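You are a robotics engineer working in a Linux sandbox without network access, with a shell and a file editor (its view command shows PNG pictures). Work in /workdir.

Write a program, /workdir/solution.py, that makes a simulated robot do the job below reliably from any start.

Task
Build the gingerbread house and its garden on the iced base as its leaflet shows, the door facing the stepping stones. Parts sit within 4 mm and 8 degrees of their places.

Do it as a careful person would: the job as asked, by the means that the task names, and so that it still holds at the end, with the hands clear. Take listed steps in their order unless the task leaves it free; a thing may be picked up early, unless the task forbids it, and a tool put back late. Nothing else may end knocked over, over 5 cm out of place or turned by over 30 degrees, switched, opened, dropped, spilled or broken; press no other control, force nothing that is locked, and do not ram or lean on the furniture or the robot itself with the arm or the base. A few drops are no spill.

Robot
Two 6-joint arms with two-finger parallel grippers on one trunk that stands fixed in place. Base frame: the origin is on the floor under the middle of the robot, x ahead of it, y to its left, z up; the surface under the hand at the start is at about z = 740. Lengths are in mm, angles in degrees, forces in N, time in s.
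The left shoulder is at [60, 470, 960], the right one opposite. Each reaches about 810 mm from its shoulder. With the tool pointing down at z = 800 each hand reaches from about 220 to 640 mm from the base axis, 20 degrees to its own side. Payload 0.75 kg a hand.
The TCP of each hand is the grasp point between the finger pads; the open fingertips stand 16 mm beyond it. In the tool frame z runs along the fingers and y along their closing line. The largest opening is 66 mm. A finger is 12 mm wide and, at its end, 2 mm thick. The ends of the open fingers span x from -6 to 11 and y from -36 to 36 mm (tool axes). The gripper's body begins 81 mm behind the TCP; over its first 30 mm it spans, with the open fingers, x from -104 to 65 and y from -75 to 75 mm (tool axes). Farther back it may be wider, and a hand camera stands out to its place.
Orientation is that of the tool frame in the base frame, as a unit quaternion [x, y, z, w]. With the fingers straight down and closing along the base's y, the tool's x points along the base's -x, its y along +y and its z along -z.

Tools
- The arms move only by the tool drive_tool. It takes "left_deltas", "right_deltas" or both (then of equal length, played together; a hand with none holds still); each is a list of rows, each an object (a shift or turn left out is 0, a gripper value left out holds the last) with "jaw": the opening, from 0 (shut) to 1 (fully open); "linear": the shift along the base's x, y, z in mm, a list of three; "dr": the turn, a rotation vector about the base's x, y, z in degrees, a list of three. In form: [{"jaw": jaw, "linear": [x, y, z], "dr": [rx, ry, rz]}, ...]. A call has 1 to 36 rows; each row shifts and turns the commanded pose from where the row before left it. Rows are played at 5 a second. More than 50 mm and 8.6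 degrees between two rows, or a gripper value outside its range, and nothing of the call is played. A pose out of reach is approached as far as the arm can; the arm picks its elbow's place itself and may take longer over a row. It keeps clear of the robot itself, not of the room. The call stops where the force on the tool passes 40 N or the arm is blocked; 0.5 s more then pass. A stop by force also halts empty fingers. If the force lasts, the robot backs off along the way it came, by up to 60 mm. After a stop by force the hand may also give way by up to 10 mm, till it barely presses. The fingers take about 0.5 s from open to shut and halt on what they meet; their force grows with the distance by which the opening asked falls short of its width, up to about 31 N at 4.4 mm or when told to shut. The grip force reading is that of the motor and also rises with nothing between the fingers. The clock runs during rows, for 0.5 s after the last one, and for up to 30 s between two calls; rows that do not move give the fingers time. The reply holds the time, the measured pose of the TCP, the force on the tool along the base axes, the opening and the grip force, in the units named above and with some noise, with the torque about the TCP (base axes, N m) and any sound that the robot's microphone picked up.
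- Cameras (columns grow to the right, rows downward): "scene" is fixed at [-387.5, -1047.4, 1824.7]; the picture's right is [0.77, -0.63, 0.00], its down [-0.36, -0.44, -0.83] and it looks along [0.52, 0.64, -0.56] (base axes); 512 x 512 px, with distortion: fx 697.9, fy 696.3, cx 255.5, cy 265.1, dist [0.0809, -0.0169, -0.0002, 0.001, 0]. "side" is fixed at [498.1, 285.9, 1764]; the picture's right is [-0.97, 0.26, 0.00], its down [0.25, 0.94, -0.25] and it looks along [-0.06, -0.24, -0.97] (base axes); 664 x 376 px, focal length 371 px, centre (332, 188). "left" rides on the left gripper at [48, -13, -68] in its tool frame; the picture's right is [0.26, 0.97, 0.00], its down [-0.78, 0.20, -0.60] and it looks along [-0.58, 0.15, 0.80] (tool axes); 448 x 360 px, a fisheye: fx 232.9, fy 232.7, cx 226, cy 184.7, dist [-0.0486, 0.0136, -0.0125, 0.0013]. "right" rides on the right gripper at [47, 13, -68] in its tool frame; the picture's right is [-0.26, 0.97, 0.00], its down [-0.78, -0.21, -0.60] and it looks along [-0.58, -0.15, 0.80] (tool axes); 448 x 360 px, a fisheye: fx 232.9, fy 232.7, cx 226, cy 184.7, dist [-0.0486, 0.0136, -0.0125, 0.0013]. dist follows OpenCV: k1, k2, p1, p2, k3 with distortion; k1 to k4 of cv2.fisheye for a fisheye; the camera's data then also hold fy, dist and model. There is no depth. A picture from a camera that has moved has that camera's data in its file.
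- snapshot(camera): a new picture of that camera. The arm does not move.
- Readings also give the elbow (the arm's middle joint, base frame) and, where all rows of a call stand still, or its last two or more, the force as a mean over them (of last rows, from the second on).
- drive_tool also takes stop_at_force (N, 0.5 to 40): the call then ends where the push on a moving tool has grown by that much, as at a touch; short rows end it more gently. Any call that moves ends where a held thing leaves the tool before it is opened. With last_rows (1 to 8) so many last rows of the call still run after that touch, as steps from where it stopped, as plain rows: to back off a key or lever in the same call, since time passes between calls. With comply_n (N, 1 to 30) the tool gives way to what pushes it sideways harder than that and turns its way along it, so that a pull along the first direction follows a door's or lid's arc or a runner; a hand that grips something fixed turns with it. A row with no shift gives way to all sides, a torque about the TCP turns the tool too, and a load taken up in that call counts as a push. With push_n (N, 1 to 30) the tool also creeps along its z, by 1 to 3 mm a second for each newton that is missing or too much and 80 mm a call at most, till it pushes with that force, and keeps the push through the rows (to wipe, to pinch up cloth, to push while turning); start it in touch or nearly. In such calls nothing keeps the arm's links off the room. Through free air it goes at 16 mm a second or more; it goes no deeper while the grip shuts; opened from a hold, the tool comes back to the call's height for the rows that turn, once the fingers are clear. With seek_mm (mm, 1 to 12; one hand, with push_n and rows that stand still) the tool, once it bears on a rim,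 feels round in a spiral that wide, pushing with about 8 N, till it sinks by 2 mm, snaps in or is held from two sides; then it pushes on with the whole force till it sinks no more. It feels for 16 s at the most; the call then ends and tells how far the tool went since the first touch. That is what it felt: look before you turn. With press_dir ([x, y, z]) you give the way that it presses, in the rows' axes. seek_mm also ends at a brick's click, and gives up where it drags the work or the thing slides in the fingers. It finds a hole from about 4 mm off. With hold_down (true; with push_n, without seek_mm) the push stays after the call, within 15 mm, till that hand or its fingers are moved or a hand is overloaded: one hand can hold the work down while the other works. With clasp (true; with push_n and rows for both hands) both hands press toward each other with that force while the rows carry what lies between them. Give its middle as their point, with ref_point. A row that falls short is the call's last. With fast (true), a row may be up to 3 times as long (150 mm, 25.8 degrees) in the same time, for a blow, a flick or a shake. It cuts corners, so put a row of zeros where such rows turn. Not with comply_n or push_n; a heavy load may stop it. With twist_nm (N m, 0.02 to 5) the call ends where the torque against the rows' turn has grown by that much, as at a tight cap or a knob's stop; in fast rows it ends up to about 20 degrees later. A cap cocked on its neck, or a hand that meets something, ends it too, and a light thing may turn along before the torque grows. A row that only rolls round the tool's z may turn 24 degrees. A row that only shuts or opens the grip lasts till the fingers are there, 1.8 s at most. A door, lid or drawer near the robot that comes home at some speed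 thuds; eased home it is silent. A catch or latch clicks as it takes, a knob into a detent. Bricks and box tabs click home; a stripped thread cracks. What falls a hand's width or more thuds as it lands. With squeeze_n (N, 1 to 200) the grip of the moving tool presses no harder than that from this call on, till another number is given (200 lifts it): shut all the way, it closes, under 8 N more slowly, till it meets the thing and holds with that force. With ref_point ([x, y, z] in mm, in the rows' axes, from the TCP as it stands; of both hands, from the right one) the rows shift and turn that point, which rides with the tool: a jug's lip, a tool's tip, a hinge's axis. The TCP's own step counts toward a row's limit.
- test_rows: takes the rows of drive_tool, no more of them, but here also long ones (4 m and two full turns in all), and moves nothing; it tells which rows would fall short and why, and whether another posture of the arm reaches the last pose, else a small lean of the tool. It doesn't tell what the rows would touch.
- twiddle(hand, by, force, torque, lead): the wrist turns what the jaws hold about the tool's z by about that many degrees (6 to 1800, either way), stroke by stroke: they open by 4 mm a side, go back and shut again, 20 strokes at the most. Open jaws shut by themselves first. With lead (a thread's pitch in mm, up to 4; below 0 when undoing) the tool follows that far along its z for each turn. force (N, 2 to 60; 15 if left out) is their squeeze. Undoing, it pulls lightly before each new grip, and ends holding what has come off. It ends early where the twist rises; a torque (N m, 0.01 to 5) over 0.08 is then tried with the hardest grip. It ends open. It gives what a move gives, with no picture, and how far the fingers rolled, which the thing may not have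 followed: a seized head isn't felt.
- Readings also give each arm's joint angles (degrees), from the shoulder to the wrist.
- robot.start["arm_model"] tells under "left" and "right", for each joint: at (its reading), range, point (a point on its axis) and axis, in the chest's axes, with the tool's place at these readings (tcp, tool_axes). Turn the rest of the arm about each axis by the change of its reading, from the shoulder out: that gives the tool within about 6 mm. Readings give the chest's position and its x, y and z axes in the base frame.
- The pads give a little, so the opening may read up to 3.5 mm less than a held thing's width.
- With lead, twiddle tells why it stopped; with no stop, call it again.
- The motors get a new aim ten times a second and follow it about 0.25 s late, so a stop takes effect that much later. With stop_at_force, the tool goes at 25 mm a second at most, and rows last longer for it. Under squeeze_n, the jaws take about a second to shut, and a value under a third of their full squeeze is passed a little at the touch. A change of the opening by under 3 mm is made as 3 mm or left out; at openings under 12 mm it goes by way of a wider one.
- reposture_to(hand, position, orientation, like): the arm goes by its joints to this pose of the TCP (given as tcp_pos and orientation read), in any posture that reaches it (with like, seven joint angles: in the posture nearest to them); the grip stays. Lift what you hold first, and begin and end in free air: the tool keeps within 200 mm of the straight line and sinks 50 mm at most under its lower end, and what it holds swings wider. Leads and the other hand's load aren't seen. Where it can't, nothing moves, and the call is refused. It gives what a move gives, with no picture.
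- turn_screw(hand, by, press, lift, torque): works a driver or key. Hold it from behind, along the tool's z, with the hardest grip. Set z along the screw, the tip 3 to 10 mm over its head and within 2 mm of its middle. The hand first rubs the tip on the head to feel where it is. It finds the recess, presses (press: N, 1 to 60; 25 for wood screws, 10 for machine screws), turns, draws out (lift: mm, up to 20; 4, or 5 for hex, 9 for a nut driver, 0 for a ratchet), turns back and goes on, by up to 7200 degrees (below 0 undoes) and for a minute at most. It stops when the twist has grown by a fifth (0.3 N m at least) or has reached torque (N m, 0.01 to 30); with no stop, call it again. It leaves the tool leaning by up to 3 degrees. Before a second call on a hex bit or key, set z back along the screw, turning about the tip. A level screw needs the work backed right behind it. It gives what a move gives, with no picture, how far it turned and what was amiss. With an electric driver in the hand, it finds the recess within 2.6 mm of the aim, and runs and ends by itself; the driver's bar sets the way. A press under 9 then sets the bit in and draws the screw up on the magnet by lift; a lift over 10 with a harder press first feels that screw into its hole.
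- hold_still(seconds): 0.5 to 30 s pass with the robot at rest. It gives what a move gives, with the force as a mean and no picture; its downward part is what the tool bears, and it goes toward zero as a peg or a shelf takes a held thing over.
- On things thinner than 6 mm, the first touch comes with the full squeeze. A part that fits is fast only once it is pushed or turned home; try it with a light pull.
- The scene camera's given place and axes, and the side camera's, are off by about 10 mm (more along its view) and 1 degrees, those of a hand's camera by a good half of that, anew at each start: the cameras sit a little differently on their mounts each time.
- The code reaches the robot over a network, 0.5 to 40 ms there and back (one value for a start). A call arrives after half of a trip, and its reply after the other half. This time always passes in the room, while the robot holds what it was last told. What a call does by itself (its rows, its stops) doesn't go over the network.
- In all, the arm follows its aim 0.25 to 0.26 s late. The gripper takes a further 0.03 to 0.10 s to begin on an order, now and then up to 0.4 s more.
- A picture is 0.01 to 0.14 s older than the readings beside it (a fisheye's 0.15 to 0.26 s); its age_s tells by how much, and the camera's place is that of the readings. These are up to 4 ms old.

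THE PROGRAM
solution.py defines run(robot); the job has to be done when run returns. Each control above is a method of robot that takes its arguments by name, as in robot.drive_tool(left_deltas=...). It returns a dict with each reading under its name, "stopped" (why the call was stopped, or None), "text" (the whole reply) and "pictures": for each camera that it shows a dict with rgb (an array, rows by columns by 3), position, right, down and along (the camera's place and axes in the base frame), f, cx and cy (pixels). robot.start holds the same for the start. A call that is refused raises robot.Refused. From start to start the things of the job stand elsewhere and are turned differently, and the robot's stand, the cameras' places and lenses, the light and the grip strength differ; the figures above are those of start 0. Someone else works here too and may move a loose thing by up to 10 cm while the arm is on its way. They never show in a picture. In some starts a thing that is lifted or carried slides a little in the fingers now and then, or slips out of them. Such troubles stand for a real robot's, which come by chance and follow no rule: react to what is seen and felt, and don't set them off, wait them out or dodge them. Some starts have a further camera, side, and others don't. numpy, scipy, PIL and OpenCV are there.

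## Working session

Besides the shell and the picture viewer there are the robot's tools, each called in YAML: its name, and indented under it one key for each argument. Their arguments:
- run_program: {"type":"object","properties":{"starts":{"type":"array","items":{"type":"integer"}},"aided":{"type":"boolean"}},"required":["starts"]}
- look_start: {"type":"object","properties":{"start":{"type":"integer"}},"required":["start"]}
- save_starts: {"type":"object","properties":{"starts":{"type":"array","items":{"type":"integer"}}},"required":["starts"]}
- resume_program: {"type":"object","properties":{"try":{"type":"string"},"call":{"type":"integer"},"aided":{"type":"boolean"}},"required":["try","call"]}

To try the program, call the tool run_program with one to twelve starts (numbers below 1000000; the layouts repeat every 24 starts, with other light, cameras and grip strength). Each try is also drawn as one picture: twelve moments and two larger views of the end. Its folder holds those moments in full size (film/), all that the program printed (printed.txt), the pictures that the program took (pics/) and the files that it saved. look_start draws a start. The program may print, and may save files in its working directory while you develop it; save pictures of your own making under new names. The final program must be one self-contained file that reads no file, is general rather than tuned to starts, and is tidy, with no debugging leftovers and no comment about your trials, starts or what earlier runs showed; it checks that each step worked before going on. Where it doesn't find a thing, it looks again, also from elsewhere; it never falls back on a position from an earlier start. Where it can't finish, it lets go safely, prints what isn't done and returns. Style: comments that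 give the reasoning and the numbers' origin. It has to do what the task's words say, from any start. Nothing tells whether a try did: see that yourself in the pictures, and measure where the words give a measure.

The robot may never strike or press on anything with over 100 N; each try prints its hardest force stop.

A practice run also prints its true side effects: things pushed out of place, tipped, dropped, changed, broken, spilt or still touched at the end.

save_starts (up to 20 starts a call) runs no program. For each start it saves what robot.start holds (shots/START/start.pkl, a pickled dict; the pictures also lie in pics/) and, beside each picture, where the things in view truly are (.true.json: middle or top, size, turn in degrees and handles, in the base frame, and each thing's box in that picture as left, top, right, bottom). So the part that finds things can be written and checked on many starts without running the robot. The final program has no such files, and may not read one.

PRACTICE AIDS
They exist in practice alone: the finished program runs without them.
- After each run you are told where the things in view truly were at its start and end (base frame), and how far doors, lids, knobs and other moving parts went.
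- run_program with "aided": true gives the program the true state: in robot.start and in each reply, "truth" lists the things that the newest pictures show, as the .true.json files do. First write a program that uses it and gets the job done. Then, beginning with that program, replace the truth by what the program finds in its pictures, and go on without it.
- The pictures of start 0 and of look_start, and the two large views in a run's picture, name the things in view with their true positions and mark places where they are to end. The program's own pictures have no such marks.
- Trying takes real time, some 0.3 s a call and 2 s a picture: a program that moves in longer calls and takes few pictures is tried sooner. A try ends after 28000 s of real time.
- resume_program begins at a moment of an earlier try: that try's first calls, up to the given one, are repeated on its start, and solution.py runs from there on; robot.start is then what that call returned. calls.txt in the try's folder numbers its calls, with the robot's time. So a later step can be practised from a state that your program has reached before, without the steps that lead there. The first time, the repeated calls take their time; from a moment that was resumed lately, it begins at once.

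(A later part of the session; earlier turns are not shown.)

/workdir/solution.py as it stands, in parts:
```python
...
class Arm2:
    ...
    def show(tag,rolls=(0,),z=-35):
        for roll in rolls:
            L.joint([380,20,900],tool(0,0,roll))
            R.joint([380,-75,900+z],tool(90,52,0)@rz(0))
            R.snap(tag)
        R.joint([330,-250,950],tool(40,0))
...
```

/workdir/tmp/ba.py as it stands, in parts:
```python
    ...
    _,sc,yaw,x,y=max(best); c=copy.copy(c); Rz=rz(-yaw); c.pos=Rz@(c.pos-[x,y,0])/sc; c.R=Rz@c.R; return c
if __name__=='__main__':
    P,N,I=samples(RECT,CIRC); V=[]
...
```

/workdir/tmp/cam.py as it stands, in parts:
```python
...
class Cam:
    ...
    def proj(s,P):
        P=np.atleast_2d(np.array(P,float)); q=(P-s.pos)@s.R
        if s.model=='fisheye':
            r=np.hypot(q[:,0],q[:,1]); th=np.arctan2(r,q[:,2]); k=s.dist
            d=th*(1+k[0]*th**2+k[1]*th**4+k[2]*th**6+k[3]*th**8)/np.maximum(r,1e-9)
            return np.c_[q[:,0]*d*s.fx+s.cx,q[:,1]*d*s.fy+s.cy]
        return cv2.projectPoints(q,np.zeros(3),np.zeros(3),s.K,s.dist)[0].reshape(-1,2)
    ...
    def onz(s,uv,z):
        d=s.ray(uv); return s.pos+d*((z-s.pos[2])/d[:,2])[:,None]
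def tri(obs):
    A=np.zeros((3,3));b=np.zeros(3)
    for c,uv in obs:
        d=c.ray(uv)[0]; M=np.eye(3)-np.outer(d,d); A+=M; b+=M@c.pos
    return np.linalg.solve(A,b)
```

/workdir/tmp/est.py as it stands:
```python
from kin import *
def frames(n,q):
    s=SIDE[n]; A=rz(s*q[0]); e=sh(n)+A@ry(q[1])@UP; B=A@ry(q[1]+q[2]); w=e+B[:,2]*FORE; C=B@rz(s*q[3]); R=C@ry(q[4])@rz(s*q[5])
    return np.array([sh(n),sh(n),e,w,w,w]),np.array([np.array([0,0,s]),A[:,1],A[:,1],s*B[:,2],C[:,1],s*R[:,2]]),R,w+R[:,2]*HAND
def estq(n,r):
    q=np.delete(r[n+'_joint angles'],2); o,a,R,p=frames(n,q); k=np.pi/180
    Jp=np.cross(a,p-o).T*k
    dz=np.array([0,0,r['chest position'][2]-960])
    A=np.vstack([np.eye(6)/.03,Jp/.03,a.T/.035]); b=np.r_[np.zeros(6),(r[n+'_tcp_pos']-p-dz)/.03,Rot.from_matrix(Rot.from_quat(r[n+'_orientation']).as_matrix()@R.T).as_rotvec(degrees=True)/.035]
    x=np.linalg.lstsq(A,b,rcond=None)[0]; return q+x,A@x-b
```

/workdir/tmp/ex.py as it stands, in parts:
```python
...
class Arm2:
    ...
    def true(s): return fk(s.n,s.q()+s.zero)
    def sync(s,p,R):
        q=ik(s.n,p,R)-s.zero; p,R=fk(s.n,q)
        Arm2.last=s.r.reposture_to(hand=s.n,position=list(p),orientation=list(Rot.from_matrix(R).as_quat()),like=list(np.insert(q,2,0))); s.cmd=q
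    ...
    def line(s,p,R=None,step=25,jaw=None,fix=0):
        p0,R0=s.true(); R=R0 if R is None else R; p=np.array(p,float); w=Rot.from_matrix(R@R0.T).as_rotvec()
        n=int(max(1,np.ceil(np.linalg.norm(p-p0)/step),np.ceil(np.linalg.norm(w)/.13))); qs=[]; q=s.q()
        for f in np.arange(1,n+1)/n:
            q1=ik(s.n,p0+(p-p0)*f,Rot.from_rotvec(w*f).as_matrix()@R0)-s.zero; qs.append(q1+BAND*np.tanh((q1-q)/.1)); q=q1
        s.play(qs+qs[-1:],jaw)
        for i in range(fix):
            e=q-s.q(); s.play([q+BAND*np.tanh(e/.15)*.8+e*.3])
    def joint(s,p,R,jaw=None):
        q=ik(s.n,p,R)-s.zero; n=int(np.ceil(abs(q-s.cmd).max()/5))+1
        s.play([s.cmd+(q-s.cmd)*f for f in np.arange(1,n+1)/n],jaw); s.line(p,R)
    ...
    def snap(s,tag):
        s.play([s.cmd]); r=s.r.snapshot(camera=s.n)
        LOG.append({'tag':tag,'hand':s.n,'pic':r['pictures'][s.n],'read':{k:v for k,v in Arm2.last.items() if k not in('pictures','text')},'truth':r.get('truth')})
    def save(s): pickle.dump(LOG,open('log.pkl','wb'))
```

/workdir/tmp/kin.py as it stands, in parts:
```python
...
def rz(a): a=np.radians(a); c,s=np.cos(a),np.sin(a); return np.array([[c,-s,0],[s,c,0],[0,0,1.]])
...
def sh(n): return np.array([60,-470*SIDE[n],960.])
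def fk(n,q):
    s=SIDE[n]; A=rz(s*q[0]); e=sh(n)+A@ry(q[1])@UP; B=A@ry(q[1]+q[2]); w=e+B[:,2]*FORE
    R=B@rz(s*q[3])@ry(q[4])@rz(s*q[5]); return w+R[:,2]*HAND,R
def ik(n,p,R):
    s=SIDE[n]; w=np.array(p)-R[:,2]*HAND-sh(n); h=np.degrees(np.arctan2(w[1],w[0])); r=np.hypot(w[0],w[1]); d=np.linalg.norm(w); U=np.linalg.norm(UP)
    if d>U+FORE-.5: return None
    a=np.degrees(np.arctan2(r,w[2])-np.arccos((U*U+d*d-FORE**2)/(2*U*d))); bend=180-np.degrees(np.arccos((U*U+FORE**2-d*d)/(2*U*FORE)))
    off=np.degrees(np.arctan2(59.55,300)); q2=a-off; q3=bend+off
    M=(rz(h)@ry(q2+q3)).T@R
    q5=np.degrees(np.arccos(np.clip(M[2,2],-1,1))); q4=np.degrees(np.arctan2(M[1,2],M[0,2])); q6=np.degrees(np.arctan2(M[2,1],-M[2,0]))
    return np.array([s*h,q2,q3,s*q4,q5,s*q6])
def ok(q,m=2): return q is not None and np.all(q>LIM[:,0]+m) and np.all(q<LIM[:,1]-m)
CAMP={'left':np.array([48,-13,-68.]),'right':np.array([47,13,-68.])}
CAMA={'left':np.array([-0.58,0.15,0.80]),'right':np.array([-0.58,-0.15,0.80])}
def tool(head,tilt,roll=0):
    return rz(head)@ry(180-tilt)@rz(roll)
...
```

View /workdir/tmp/a.png

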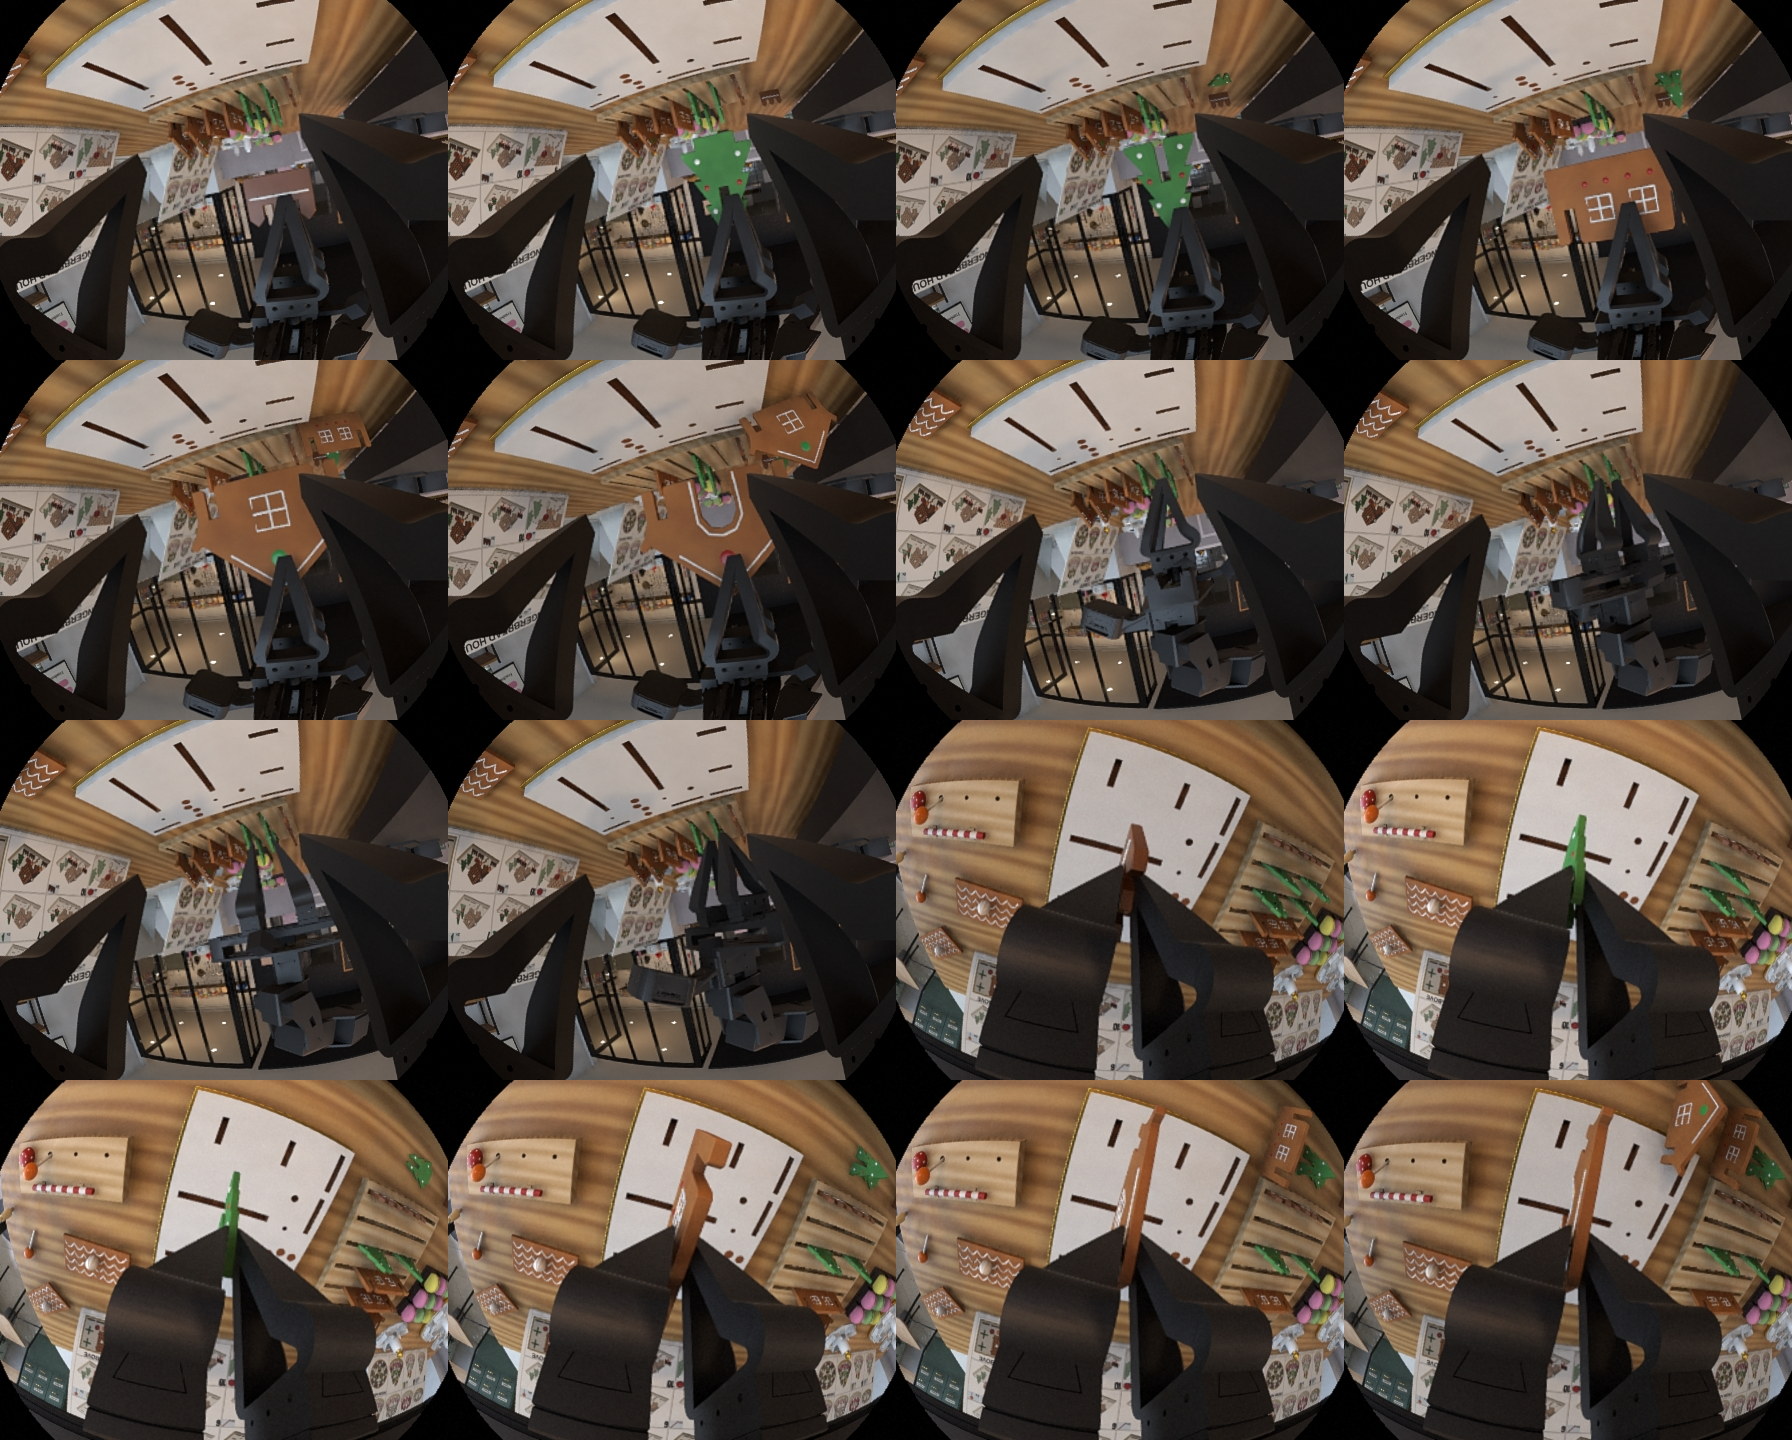

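```bash
cd /workdir
cd tmp; cat > cal0.py <<'E'
from cam import *; from est import *
from scipy.optimize import least_squares
np.set_printoptions(precision=2,suppress=True,linewidth=170)
D=pickle.load(open('D.pkl','rb')); CAL={}
for s in (0,9,10):
    L=[d for d in D if d['s']==s]; M={}
    for d in L:
        h=d['hand']; d['q']=estq(h,d['read'])[0]; p,R=fk(h,d['q']); M.setdefault(h,[]).append((R.T@(d['p0']-p),R.T@d['R0']))
    M={h:(np.mean([m[0] for m in v],0),Rot.from_matrix([m[1] for m in v]).mean().as_matrix()) for h,v in M.items()}
    def res(X):
        out=[]
        for d in L:
            h=d['hand']; x=X[:12] if h=='left' else X[12:24]; mp,mR=M[h]
            p,R=fk(h,d['q']+x[:6]); cp=p+R@(mp+x[6:9]); cR=R@Rot.from_rotvec(x[9:12],degrees=True).as_matrix()@mR
            Z=rz(X[26]); tp=Z@(d['p']-d['pb'])+d['pb']+[X[24],X[25],X[27]]; tR=Z@d['R']
            e=Rot.from_matrix(tR@cR.T).as_rotvec(); out.append(np.r_[tp-cp+np.cross(e,R@[-48,0,100]),np.degrees(e)*2]*3)
        return np.r_[np.ravel(out),X[:24]/np.tile([10]*6+[20]*3+[1]*3,2),X[24:]/3]
    r=least_squares(res,np.zeros(28),loss='soft_l1'); r=least_squares(res,r.x,loss='cauchy'); e=r.fun[:6*len(L)].reshape(-1,6)/3
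    print(s,'mad',np.median(abs(e),0)*1.48,r.x[24:])
    for h,x in (('left',r.x[:12]),('right',r.x[12:24])):
        print(h,x,M[h][0]); CAL[s,h]=(x[:6],M[h][0]+x[6:9],Rot.from_rotvec(x[9:12],degrees=True).as_matrix()@M[h][1])
pickle.dump(CAL,open('CAL.pkl','wb'))
E
python3 cal0.py; cat > show.py <<'E'
from cam import *; from est import *
CAL=pickle.load(open('CAL.pkl','rb'))
def truetool(h,read,s=0): return fk(h,estq(h,read)[0]+CAL[s,h][0])
def truecam(l,s=0):
    c=Cam(l['pic']); p,R=truetool(l['hand'],l['read'],s); _,mp,mR=CAL[s,l['hand']]; c.pos=p+R@mp; c.R=R@mR; return c
def rect(c,rgb,o,ex,ey,x0,x1,y0,y1,k=5,g=10):
    a,b=np.meshgrid(np.arange(x0,x1,1/k),np.arange(y1,y0,-1/k)); m=c.proj((o+a[...,None]*ex+b[...,None]*ey).reshape(-1,3)).reshape(*a.shape,2).astype(np.float32)
    im=cv2.remap(rgb,m[...,0],m[...,1],cv2.INTER_CUBIC)[...,::-1].copy()
    for x in range(x0,x1):
        if x%g==0:
            cv2.putText(im,str(x),(int((x-x0)*k)-8,12),0,.4,(0,255,255))
            for y in range(y0,y1):
                if y%g==0: cv2.drawMarker(im,(int((x-x0)*k),int((y1-y)*k)),(255,255,0),0,5)
    for y in range(y0,y1):
        if y%g==0: cv2.putText(im,str(y),(0,int((y1-y)*k)+4),0,.4,(0,255,255))
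    return im
if __name__=='__main__':
    log=pickle.load(open('../runs/007_start0/log.pkl','rb')); S=[l for l in log if l['tag'].startswith('show')]; ims=[]
    for i,l in enumerate(S[::2]):
        c=truecam(l); p,R=truetool('left',l['read']); w=35 if i<3 else 75
        ims.append(rect(c,l['pic']['rgb'],p-R[:,1]*3.2,-R[:,0],-R[:,2],-w,w,-95,15,6 if i<3 else 6))
    top=np.hstack(ims[:3]); top=np.pad(top,((0,0),(0,1800-top.shape[1]),(0,0))); top[:,1260:]=ims[3][:,360:]
    cv2.imwrite('a.png',np.vstack([top,np.hstack(ims[4:])]))
E
python3 show.py
```

```text
0 mad [0.22 0.23 0.27 0.23 0.13 0.07] [-4.16 -2.69 -0.52 -0.59]
left [ -0.99  -0.26   0.1    3.25   0.97   3.25   8.32  -3.4  -10.82  -0.35  -0.47  -0.03] [ 47.45 -12.75 -67.63]
right [ 0.23  0.14  0.04 -1.67  1.73 -0.24 -6.22  1.35  4.45 -0.05 -0.11 -0.03] [ 47.59  12.49 -68.73]
9 mad [0.25 0.29 0.59 0.32 0.28 0.14] [-1.58 -3.28 -1.06  0.38]
left [ 1.76  0.27 -0.02 -3.56 -1.54  0.89 -6.16 -0.84  9.44 -0.2   0.19  0.03] [ 47.65 -12.36 -67.35]
right [ 0.35  0.23  0.28 -2.34  0.57 -0.9   1.48  0.83  4.13  0.64 -0.1  -0.03] [ 47.08  12.65 -68.31]
10 mad [0.23 0.28 0.41 0.15 0.13 0.15] [ 4.04 -0.53  0.1   0.47]
left [-1.15 -0.12  0.    2.86 -0.51 -0.55 -4.74  1.09 -7.53  0.35  0.3   0.02] [ 48.5  -12.66 -66.77]
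right [-0.78 -0.27  0.45  1.85 -1.25  1.39  6.94  1.83 -3.39 -0.73  0.03 -0.01] [ 47.13  12.66 -68.21]
```

View /workdir/tmp/a.png

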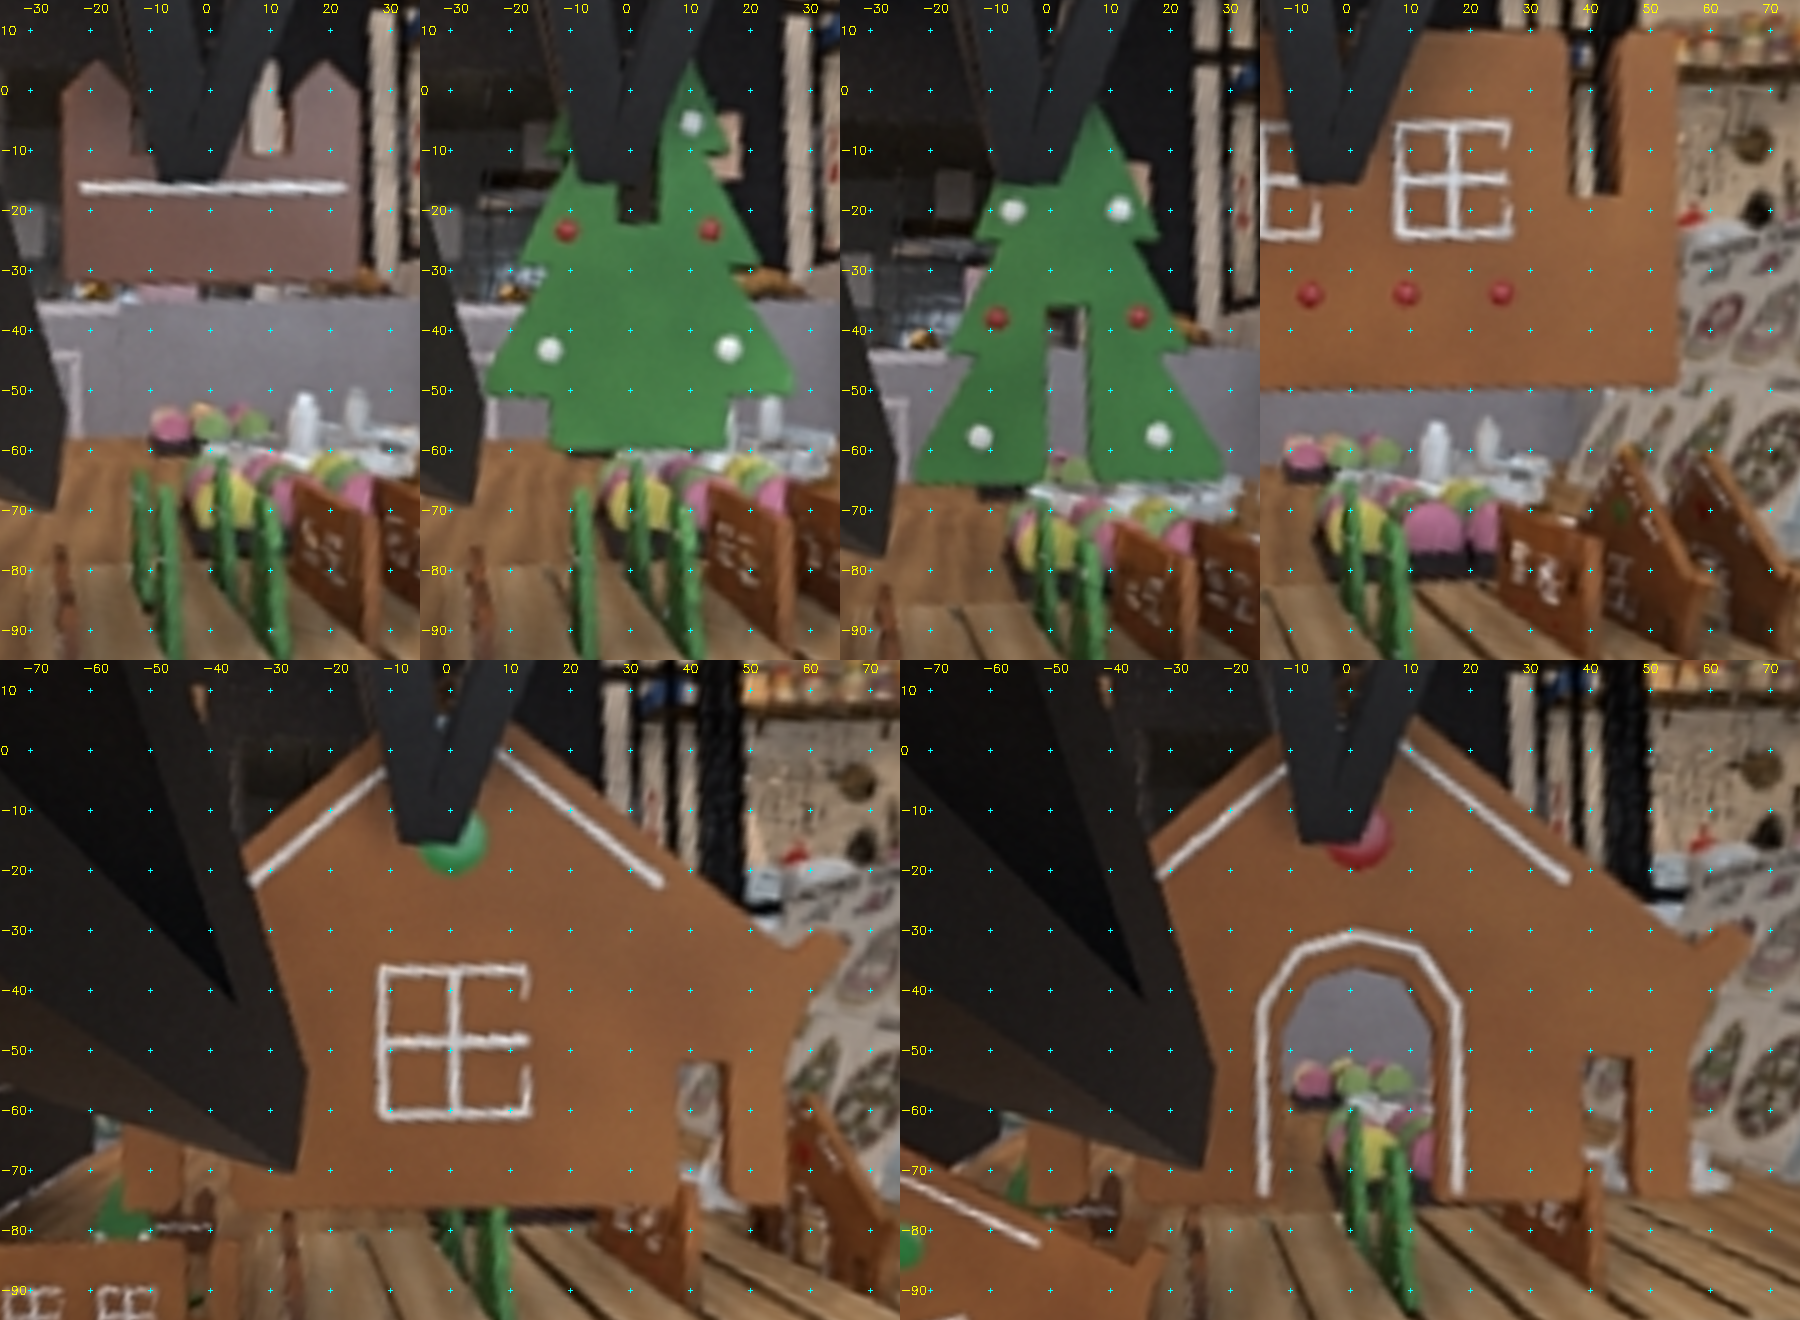

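```bash
cd /workdir/tmp; python3 - <<'E'
from show import *
log=pickle.load(open('../runs/007_start0/log.pkl','rb')); S=[l for l in log if l['tag'].startswith('show')]; ims=[]
for i,(cx,bot,x0,y0) in ((2,(1.5,-60,-2,20)),(4,(3,-65.5,-2,-3)),(6,(1,-49.5,24,15)),(8,(.5,-75.3,32,-2))):
    l=S[i]; c=truecam(l); p,R=truetool('left',l['read'])
    ims.append(rect(c,l['pic']['rgb'],p-R[:,1]*3.2-R[:,0]*cx-R[:,2]*bot,-R[:,0],-R[:,2],x0,x0+38,y0,y0+55,12,5))
top=np.hstack(ims); ims=[]
l=S[0]; c=truecam(l); p,R=truetool('left',l['read'])
ims.append(rect(c,l['pic']['rgb'],p-R[:,1]*0,-R[:,0],-R[:,2],-130,90,-30,140,3,20))
H=[l for l in log if l['tag']=='hand']
for l in (H[0],H[2]):
    c=truecam(l); p,R=truetool('left',l['read']); ex=-R[:,0] if l is H[0] else R[:,1]
    ims.append(rect(c,l['pic']['rgb'],p,ex,-R[:,2],-90 if l is H[2] else -80,90 if l is H[2] else 128,-30,140,3,20))
b=np.hstack(ims); b=np.pad(b,((0,0),(0,top.shape[1]-b.shape[1]),(0,0)))
cv2.imwrite('a.png',np.vstack([top,b]))
F=[l for l in log if l['tag']=='finger']
W=np.hstack([cv2.resize(np.uint8(255*(F[i]['pic']['rgb'][80:,:,::-1]/255.)**.6),None,fx=2,fy=2,interpolation=cv2.INTER_CUBIC) for i in (0,2)])
W2=np.hstack([cv2.resize(np.uint8(255*(F[i]['pic']['rgb'][80:,:,::-1]/255.)**.6),None,fx=2,fy=2,interpolation=cv2.INTER_CUBIC) for i in (4,8)])
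cv2.imwrite('b.png',np.vstack([W,W2]))
E
```

```text
(no output)
```

View /workdir/tmp/a.png

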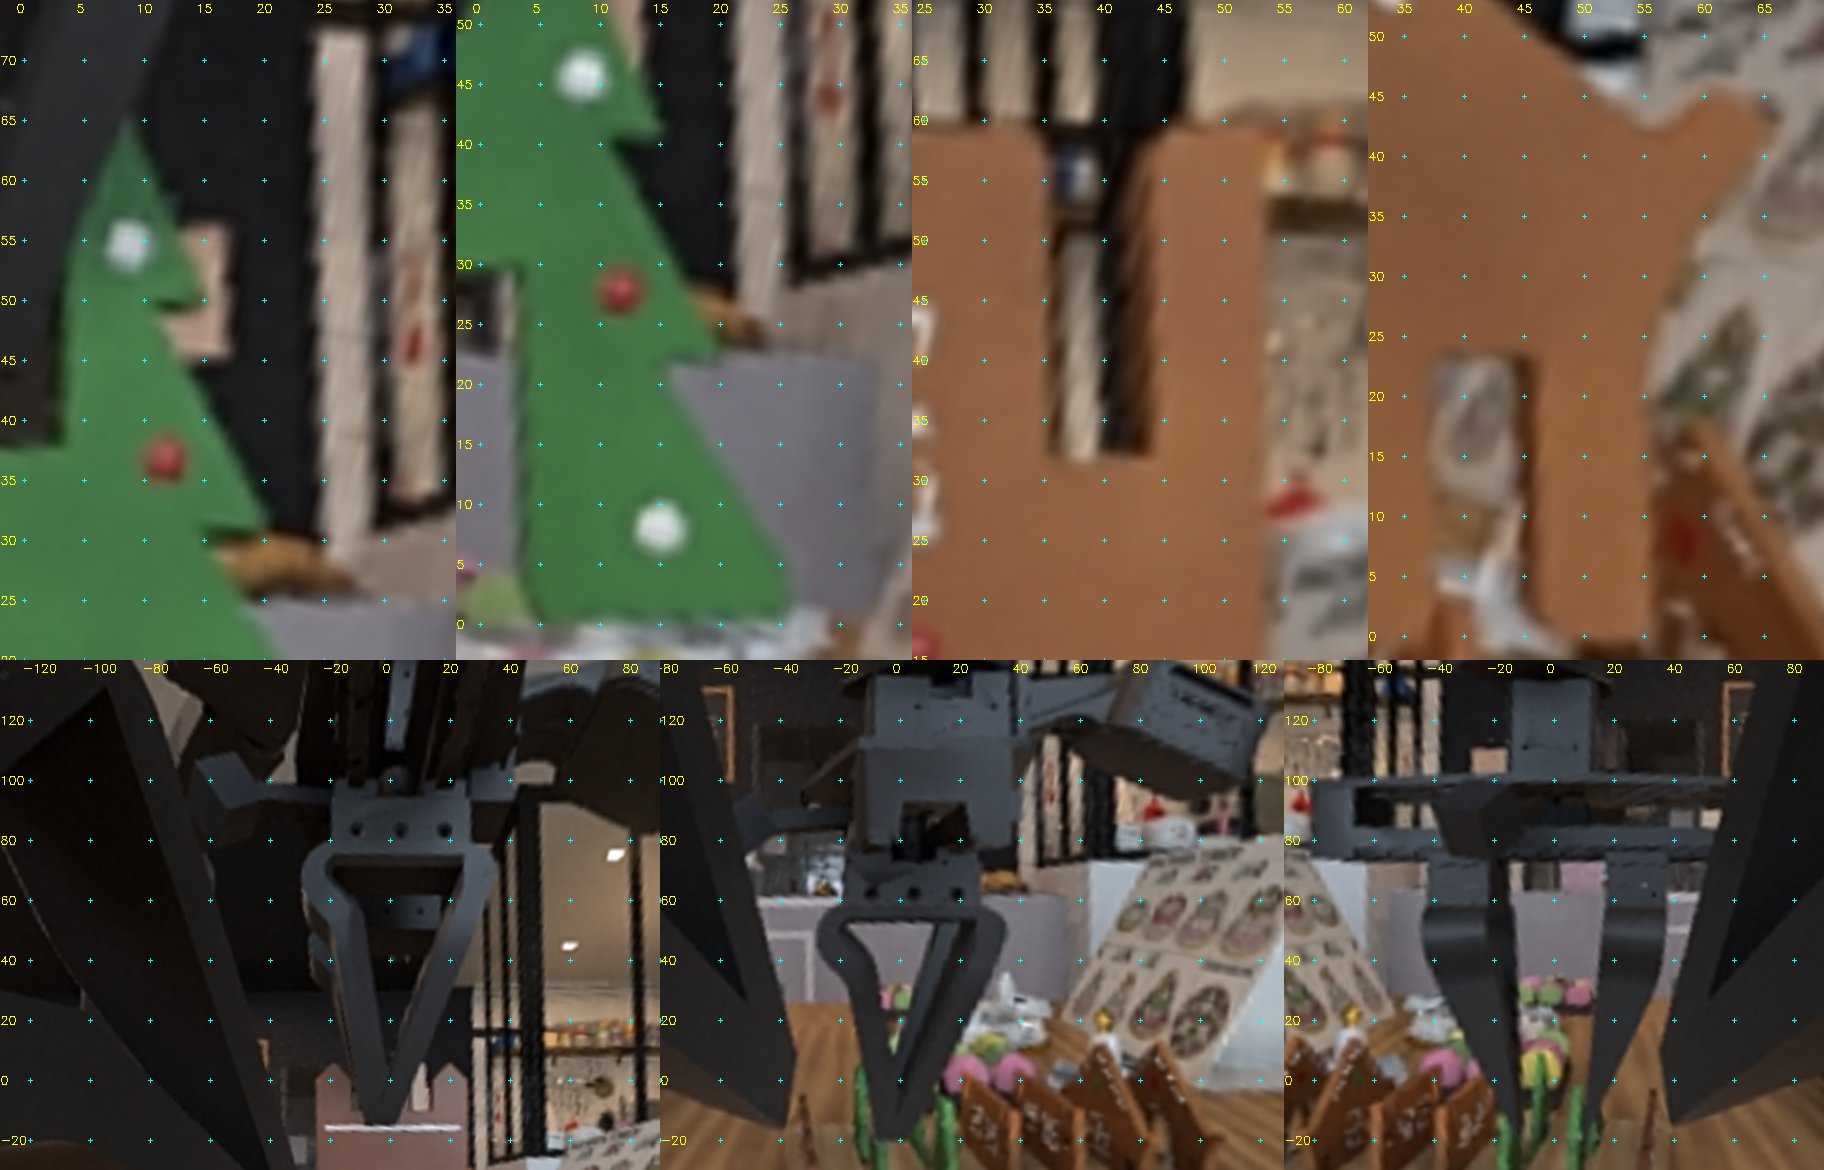

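View /workdir/tmp/b.png

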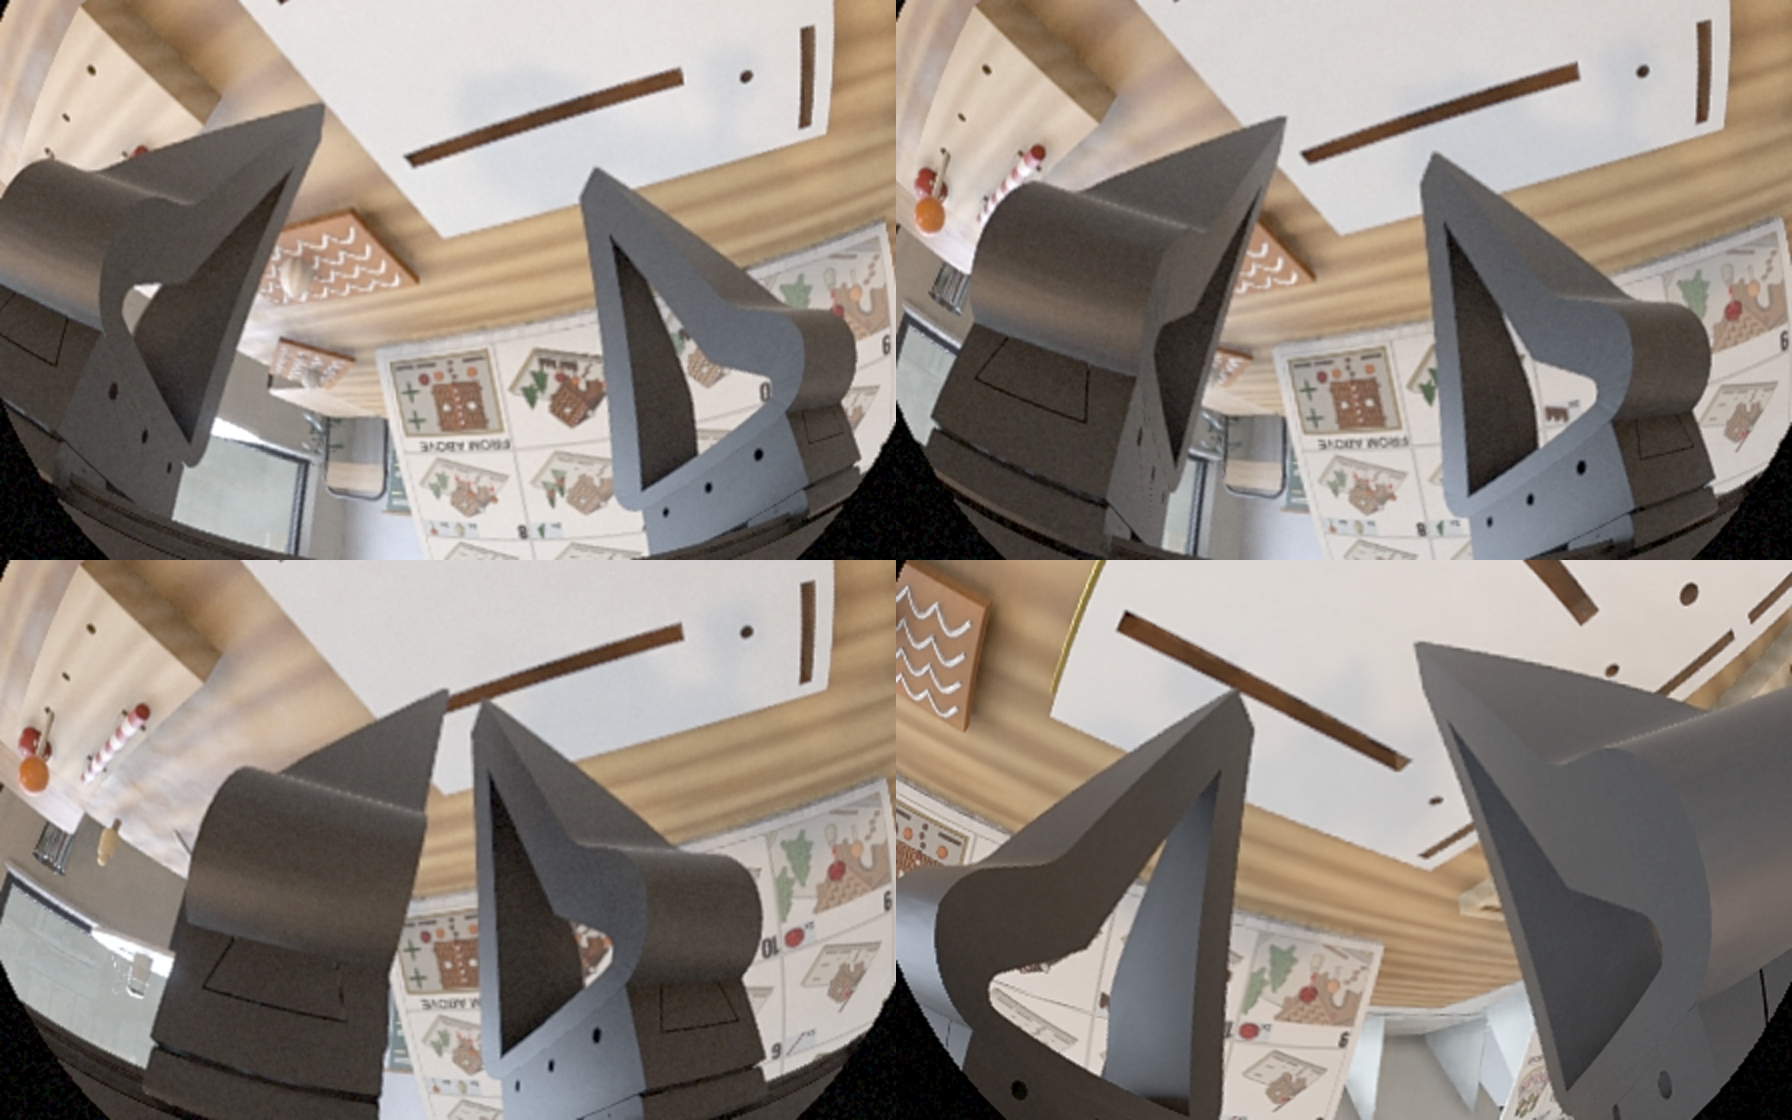

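```bash
cd /workdir
cd tmp; python3 - <<'E'
from show import *
np.set_printoptions(precision=1,suppress=True)
log=pickle.load(open('../runs/007_start0/log.pkl','rb')); F=[l for l in log if l['tag']=='finger']
pts={66:[(597,168),(581,200),(618,500),(733,308),(805,370),(790,410),(856,345),(790,308),(643,520),(853,385)],
35:[(540,153),(524,184),(541,505),(667,300),(737,370),(722,420),(813,345),(735,300),(574,525),(808,385)],
8:[(486,141),(472,170),(474,505),(578,283),(648,355),(628,420),(762,350),(675,290),(502,525),(757,395)]}
for k in range(10):
    obs=[]
    for g,i in ((66,0),(35,2),(8,4)):
        c=Cam(F[i]['pic']); _,mp,mR=CAL[0,'left']; c.pos=mp-[0,g/2,0]; c.R=mR; obs.append((c,np.array(pts[g][k])/2+[-.25,79.75]))
    print(k,tri(obs))
E
cd ..; cat > tmp/e5.py <<'E'
def run(robot):
    L,R=Arm2(robot,'left'),Arm2(robot,'right')
    try: main(robot,L,R)
    finally: L.save()
def views(A,T,tag,n,dist,rng,zmin=790):
    k=0; name=A.n
    for it in range(5000):
        d=np.array(T)-sh(name); h=np.degrees(np.arctan2(d[1],d[0]))
        R=tool(h+rng.uniform(-60,60),rng.uniform(-15,35),rng.uniform(-120,120))
        a=R@(CAMA[name]+[0.2,0,0.15]); a/=np.linalg.norm(a); p=T-a*rng.uniform(*dist)-R@CAMP[name]
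        q=ik(name,p,R)
        if not ok(q,6) or abs(q[5]-A.cmd[5])<25: continue
        good=True
        for f in np.linspace(0.1,1,12):
            pi,Ri=fk(name,A.cmd+A.zero+(q-A.cmd-A.zero)*f)
            pts=np.array([[0,36,16],[0,-36,16],[-104,75,-81],[-104,-75,-81],[65,75,-81],[65,-75,-81],[70,0,-55]])@Ri.T+pi
            if pts[:,2].min()<zmin or pts[:,0].max()>690: good=False
        if not good: continue
        A.joint(p,R); A.snap(tag); k+=1
        if k==n: break
    A.line(A.true()[0]+[-20,0,60])
def main(robot,L,R):
    rng=np.random.default_rng(0)
    R.sync([330,-250,950],tool(40,0)); L.sync([350,300,950],tool(-40,0))
    views(R,[557,-132,760],'roof',6,(115,150),rng)
    views(R,[552,-277,750],'lolli',4,(105,125),rng,778)
    views(R,[495,-345,755],'stem',6,(100,120),rng,785)
    views(R,[395,-240,765],'cap',5,(125,150),rng,825)
    views(R,[420,-170,760],'block',5,(140,200),rng,825)
    views(L,[380,310,760],'rack',5,(160,260),rng,850)
    views(L,[520,320,760],'rack',5,(170,260),rng,850)
E
(cat tmp/kin.py; tail -n +2 tmp/est.py; cat tmp/ex.py tmp/e5.py) > solution.py; cd tmp; python3 - <<'E'
from cam import *
d=pickle.load(open('../shots/0/start.pkl','rb'))['pictures']
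sc,sd,r=Cam(d['scene']),Cam(d['side']),Cam(d['right'])
print(sd.onz([284.5,80],750),r.onz([153,191],752),sd.onz([323,95],770),r.onz([173,129],770),sd.onz([261.5,100],750))
E
```

```text
0 [ 8.1  0.9 15.9]
1 [-0.  -0.5 13.8]
2 [-20.2   3.5 -56. ]
3 [ 19.9   6.  -39.7]
4 [ 26.3   6.8 -56.1]
5 [ 21.    7.1 -59.7]
6 [ 26.7  26.5 -53. ]
7 [ 21.2  20.8 -39.2]
8 [-18.8   8.2 -60.8]
9 [ 23.4  25.8 -58.1]
[[ 482.6652411  -327.55910853  750.        ]] [[ 480.1994615  -315.08795333  752.        ]] [[ 384.6056744  -237.92634796  770.        ]] [[ 375.13530578 -229.53793839  770.        ]] [[ 564.6000253  -280.43117887  750.        ]]
```

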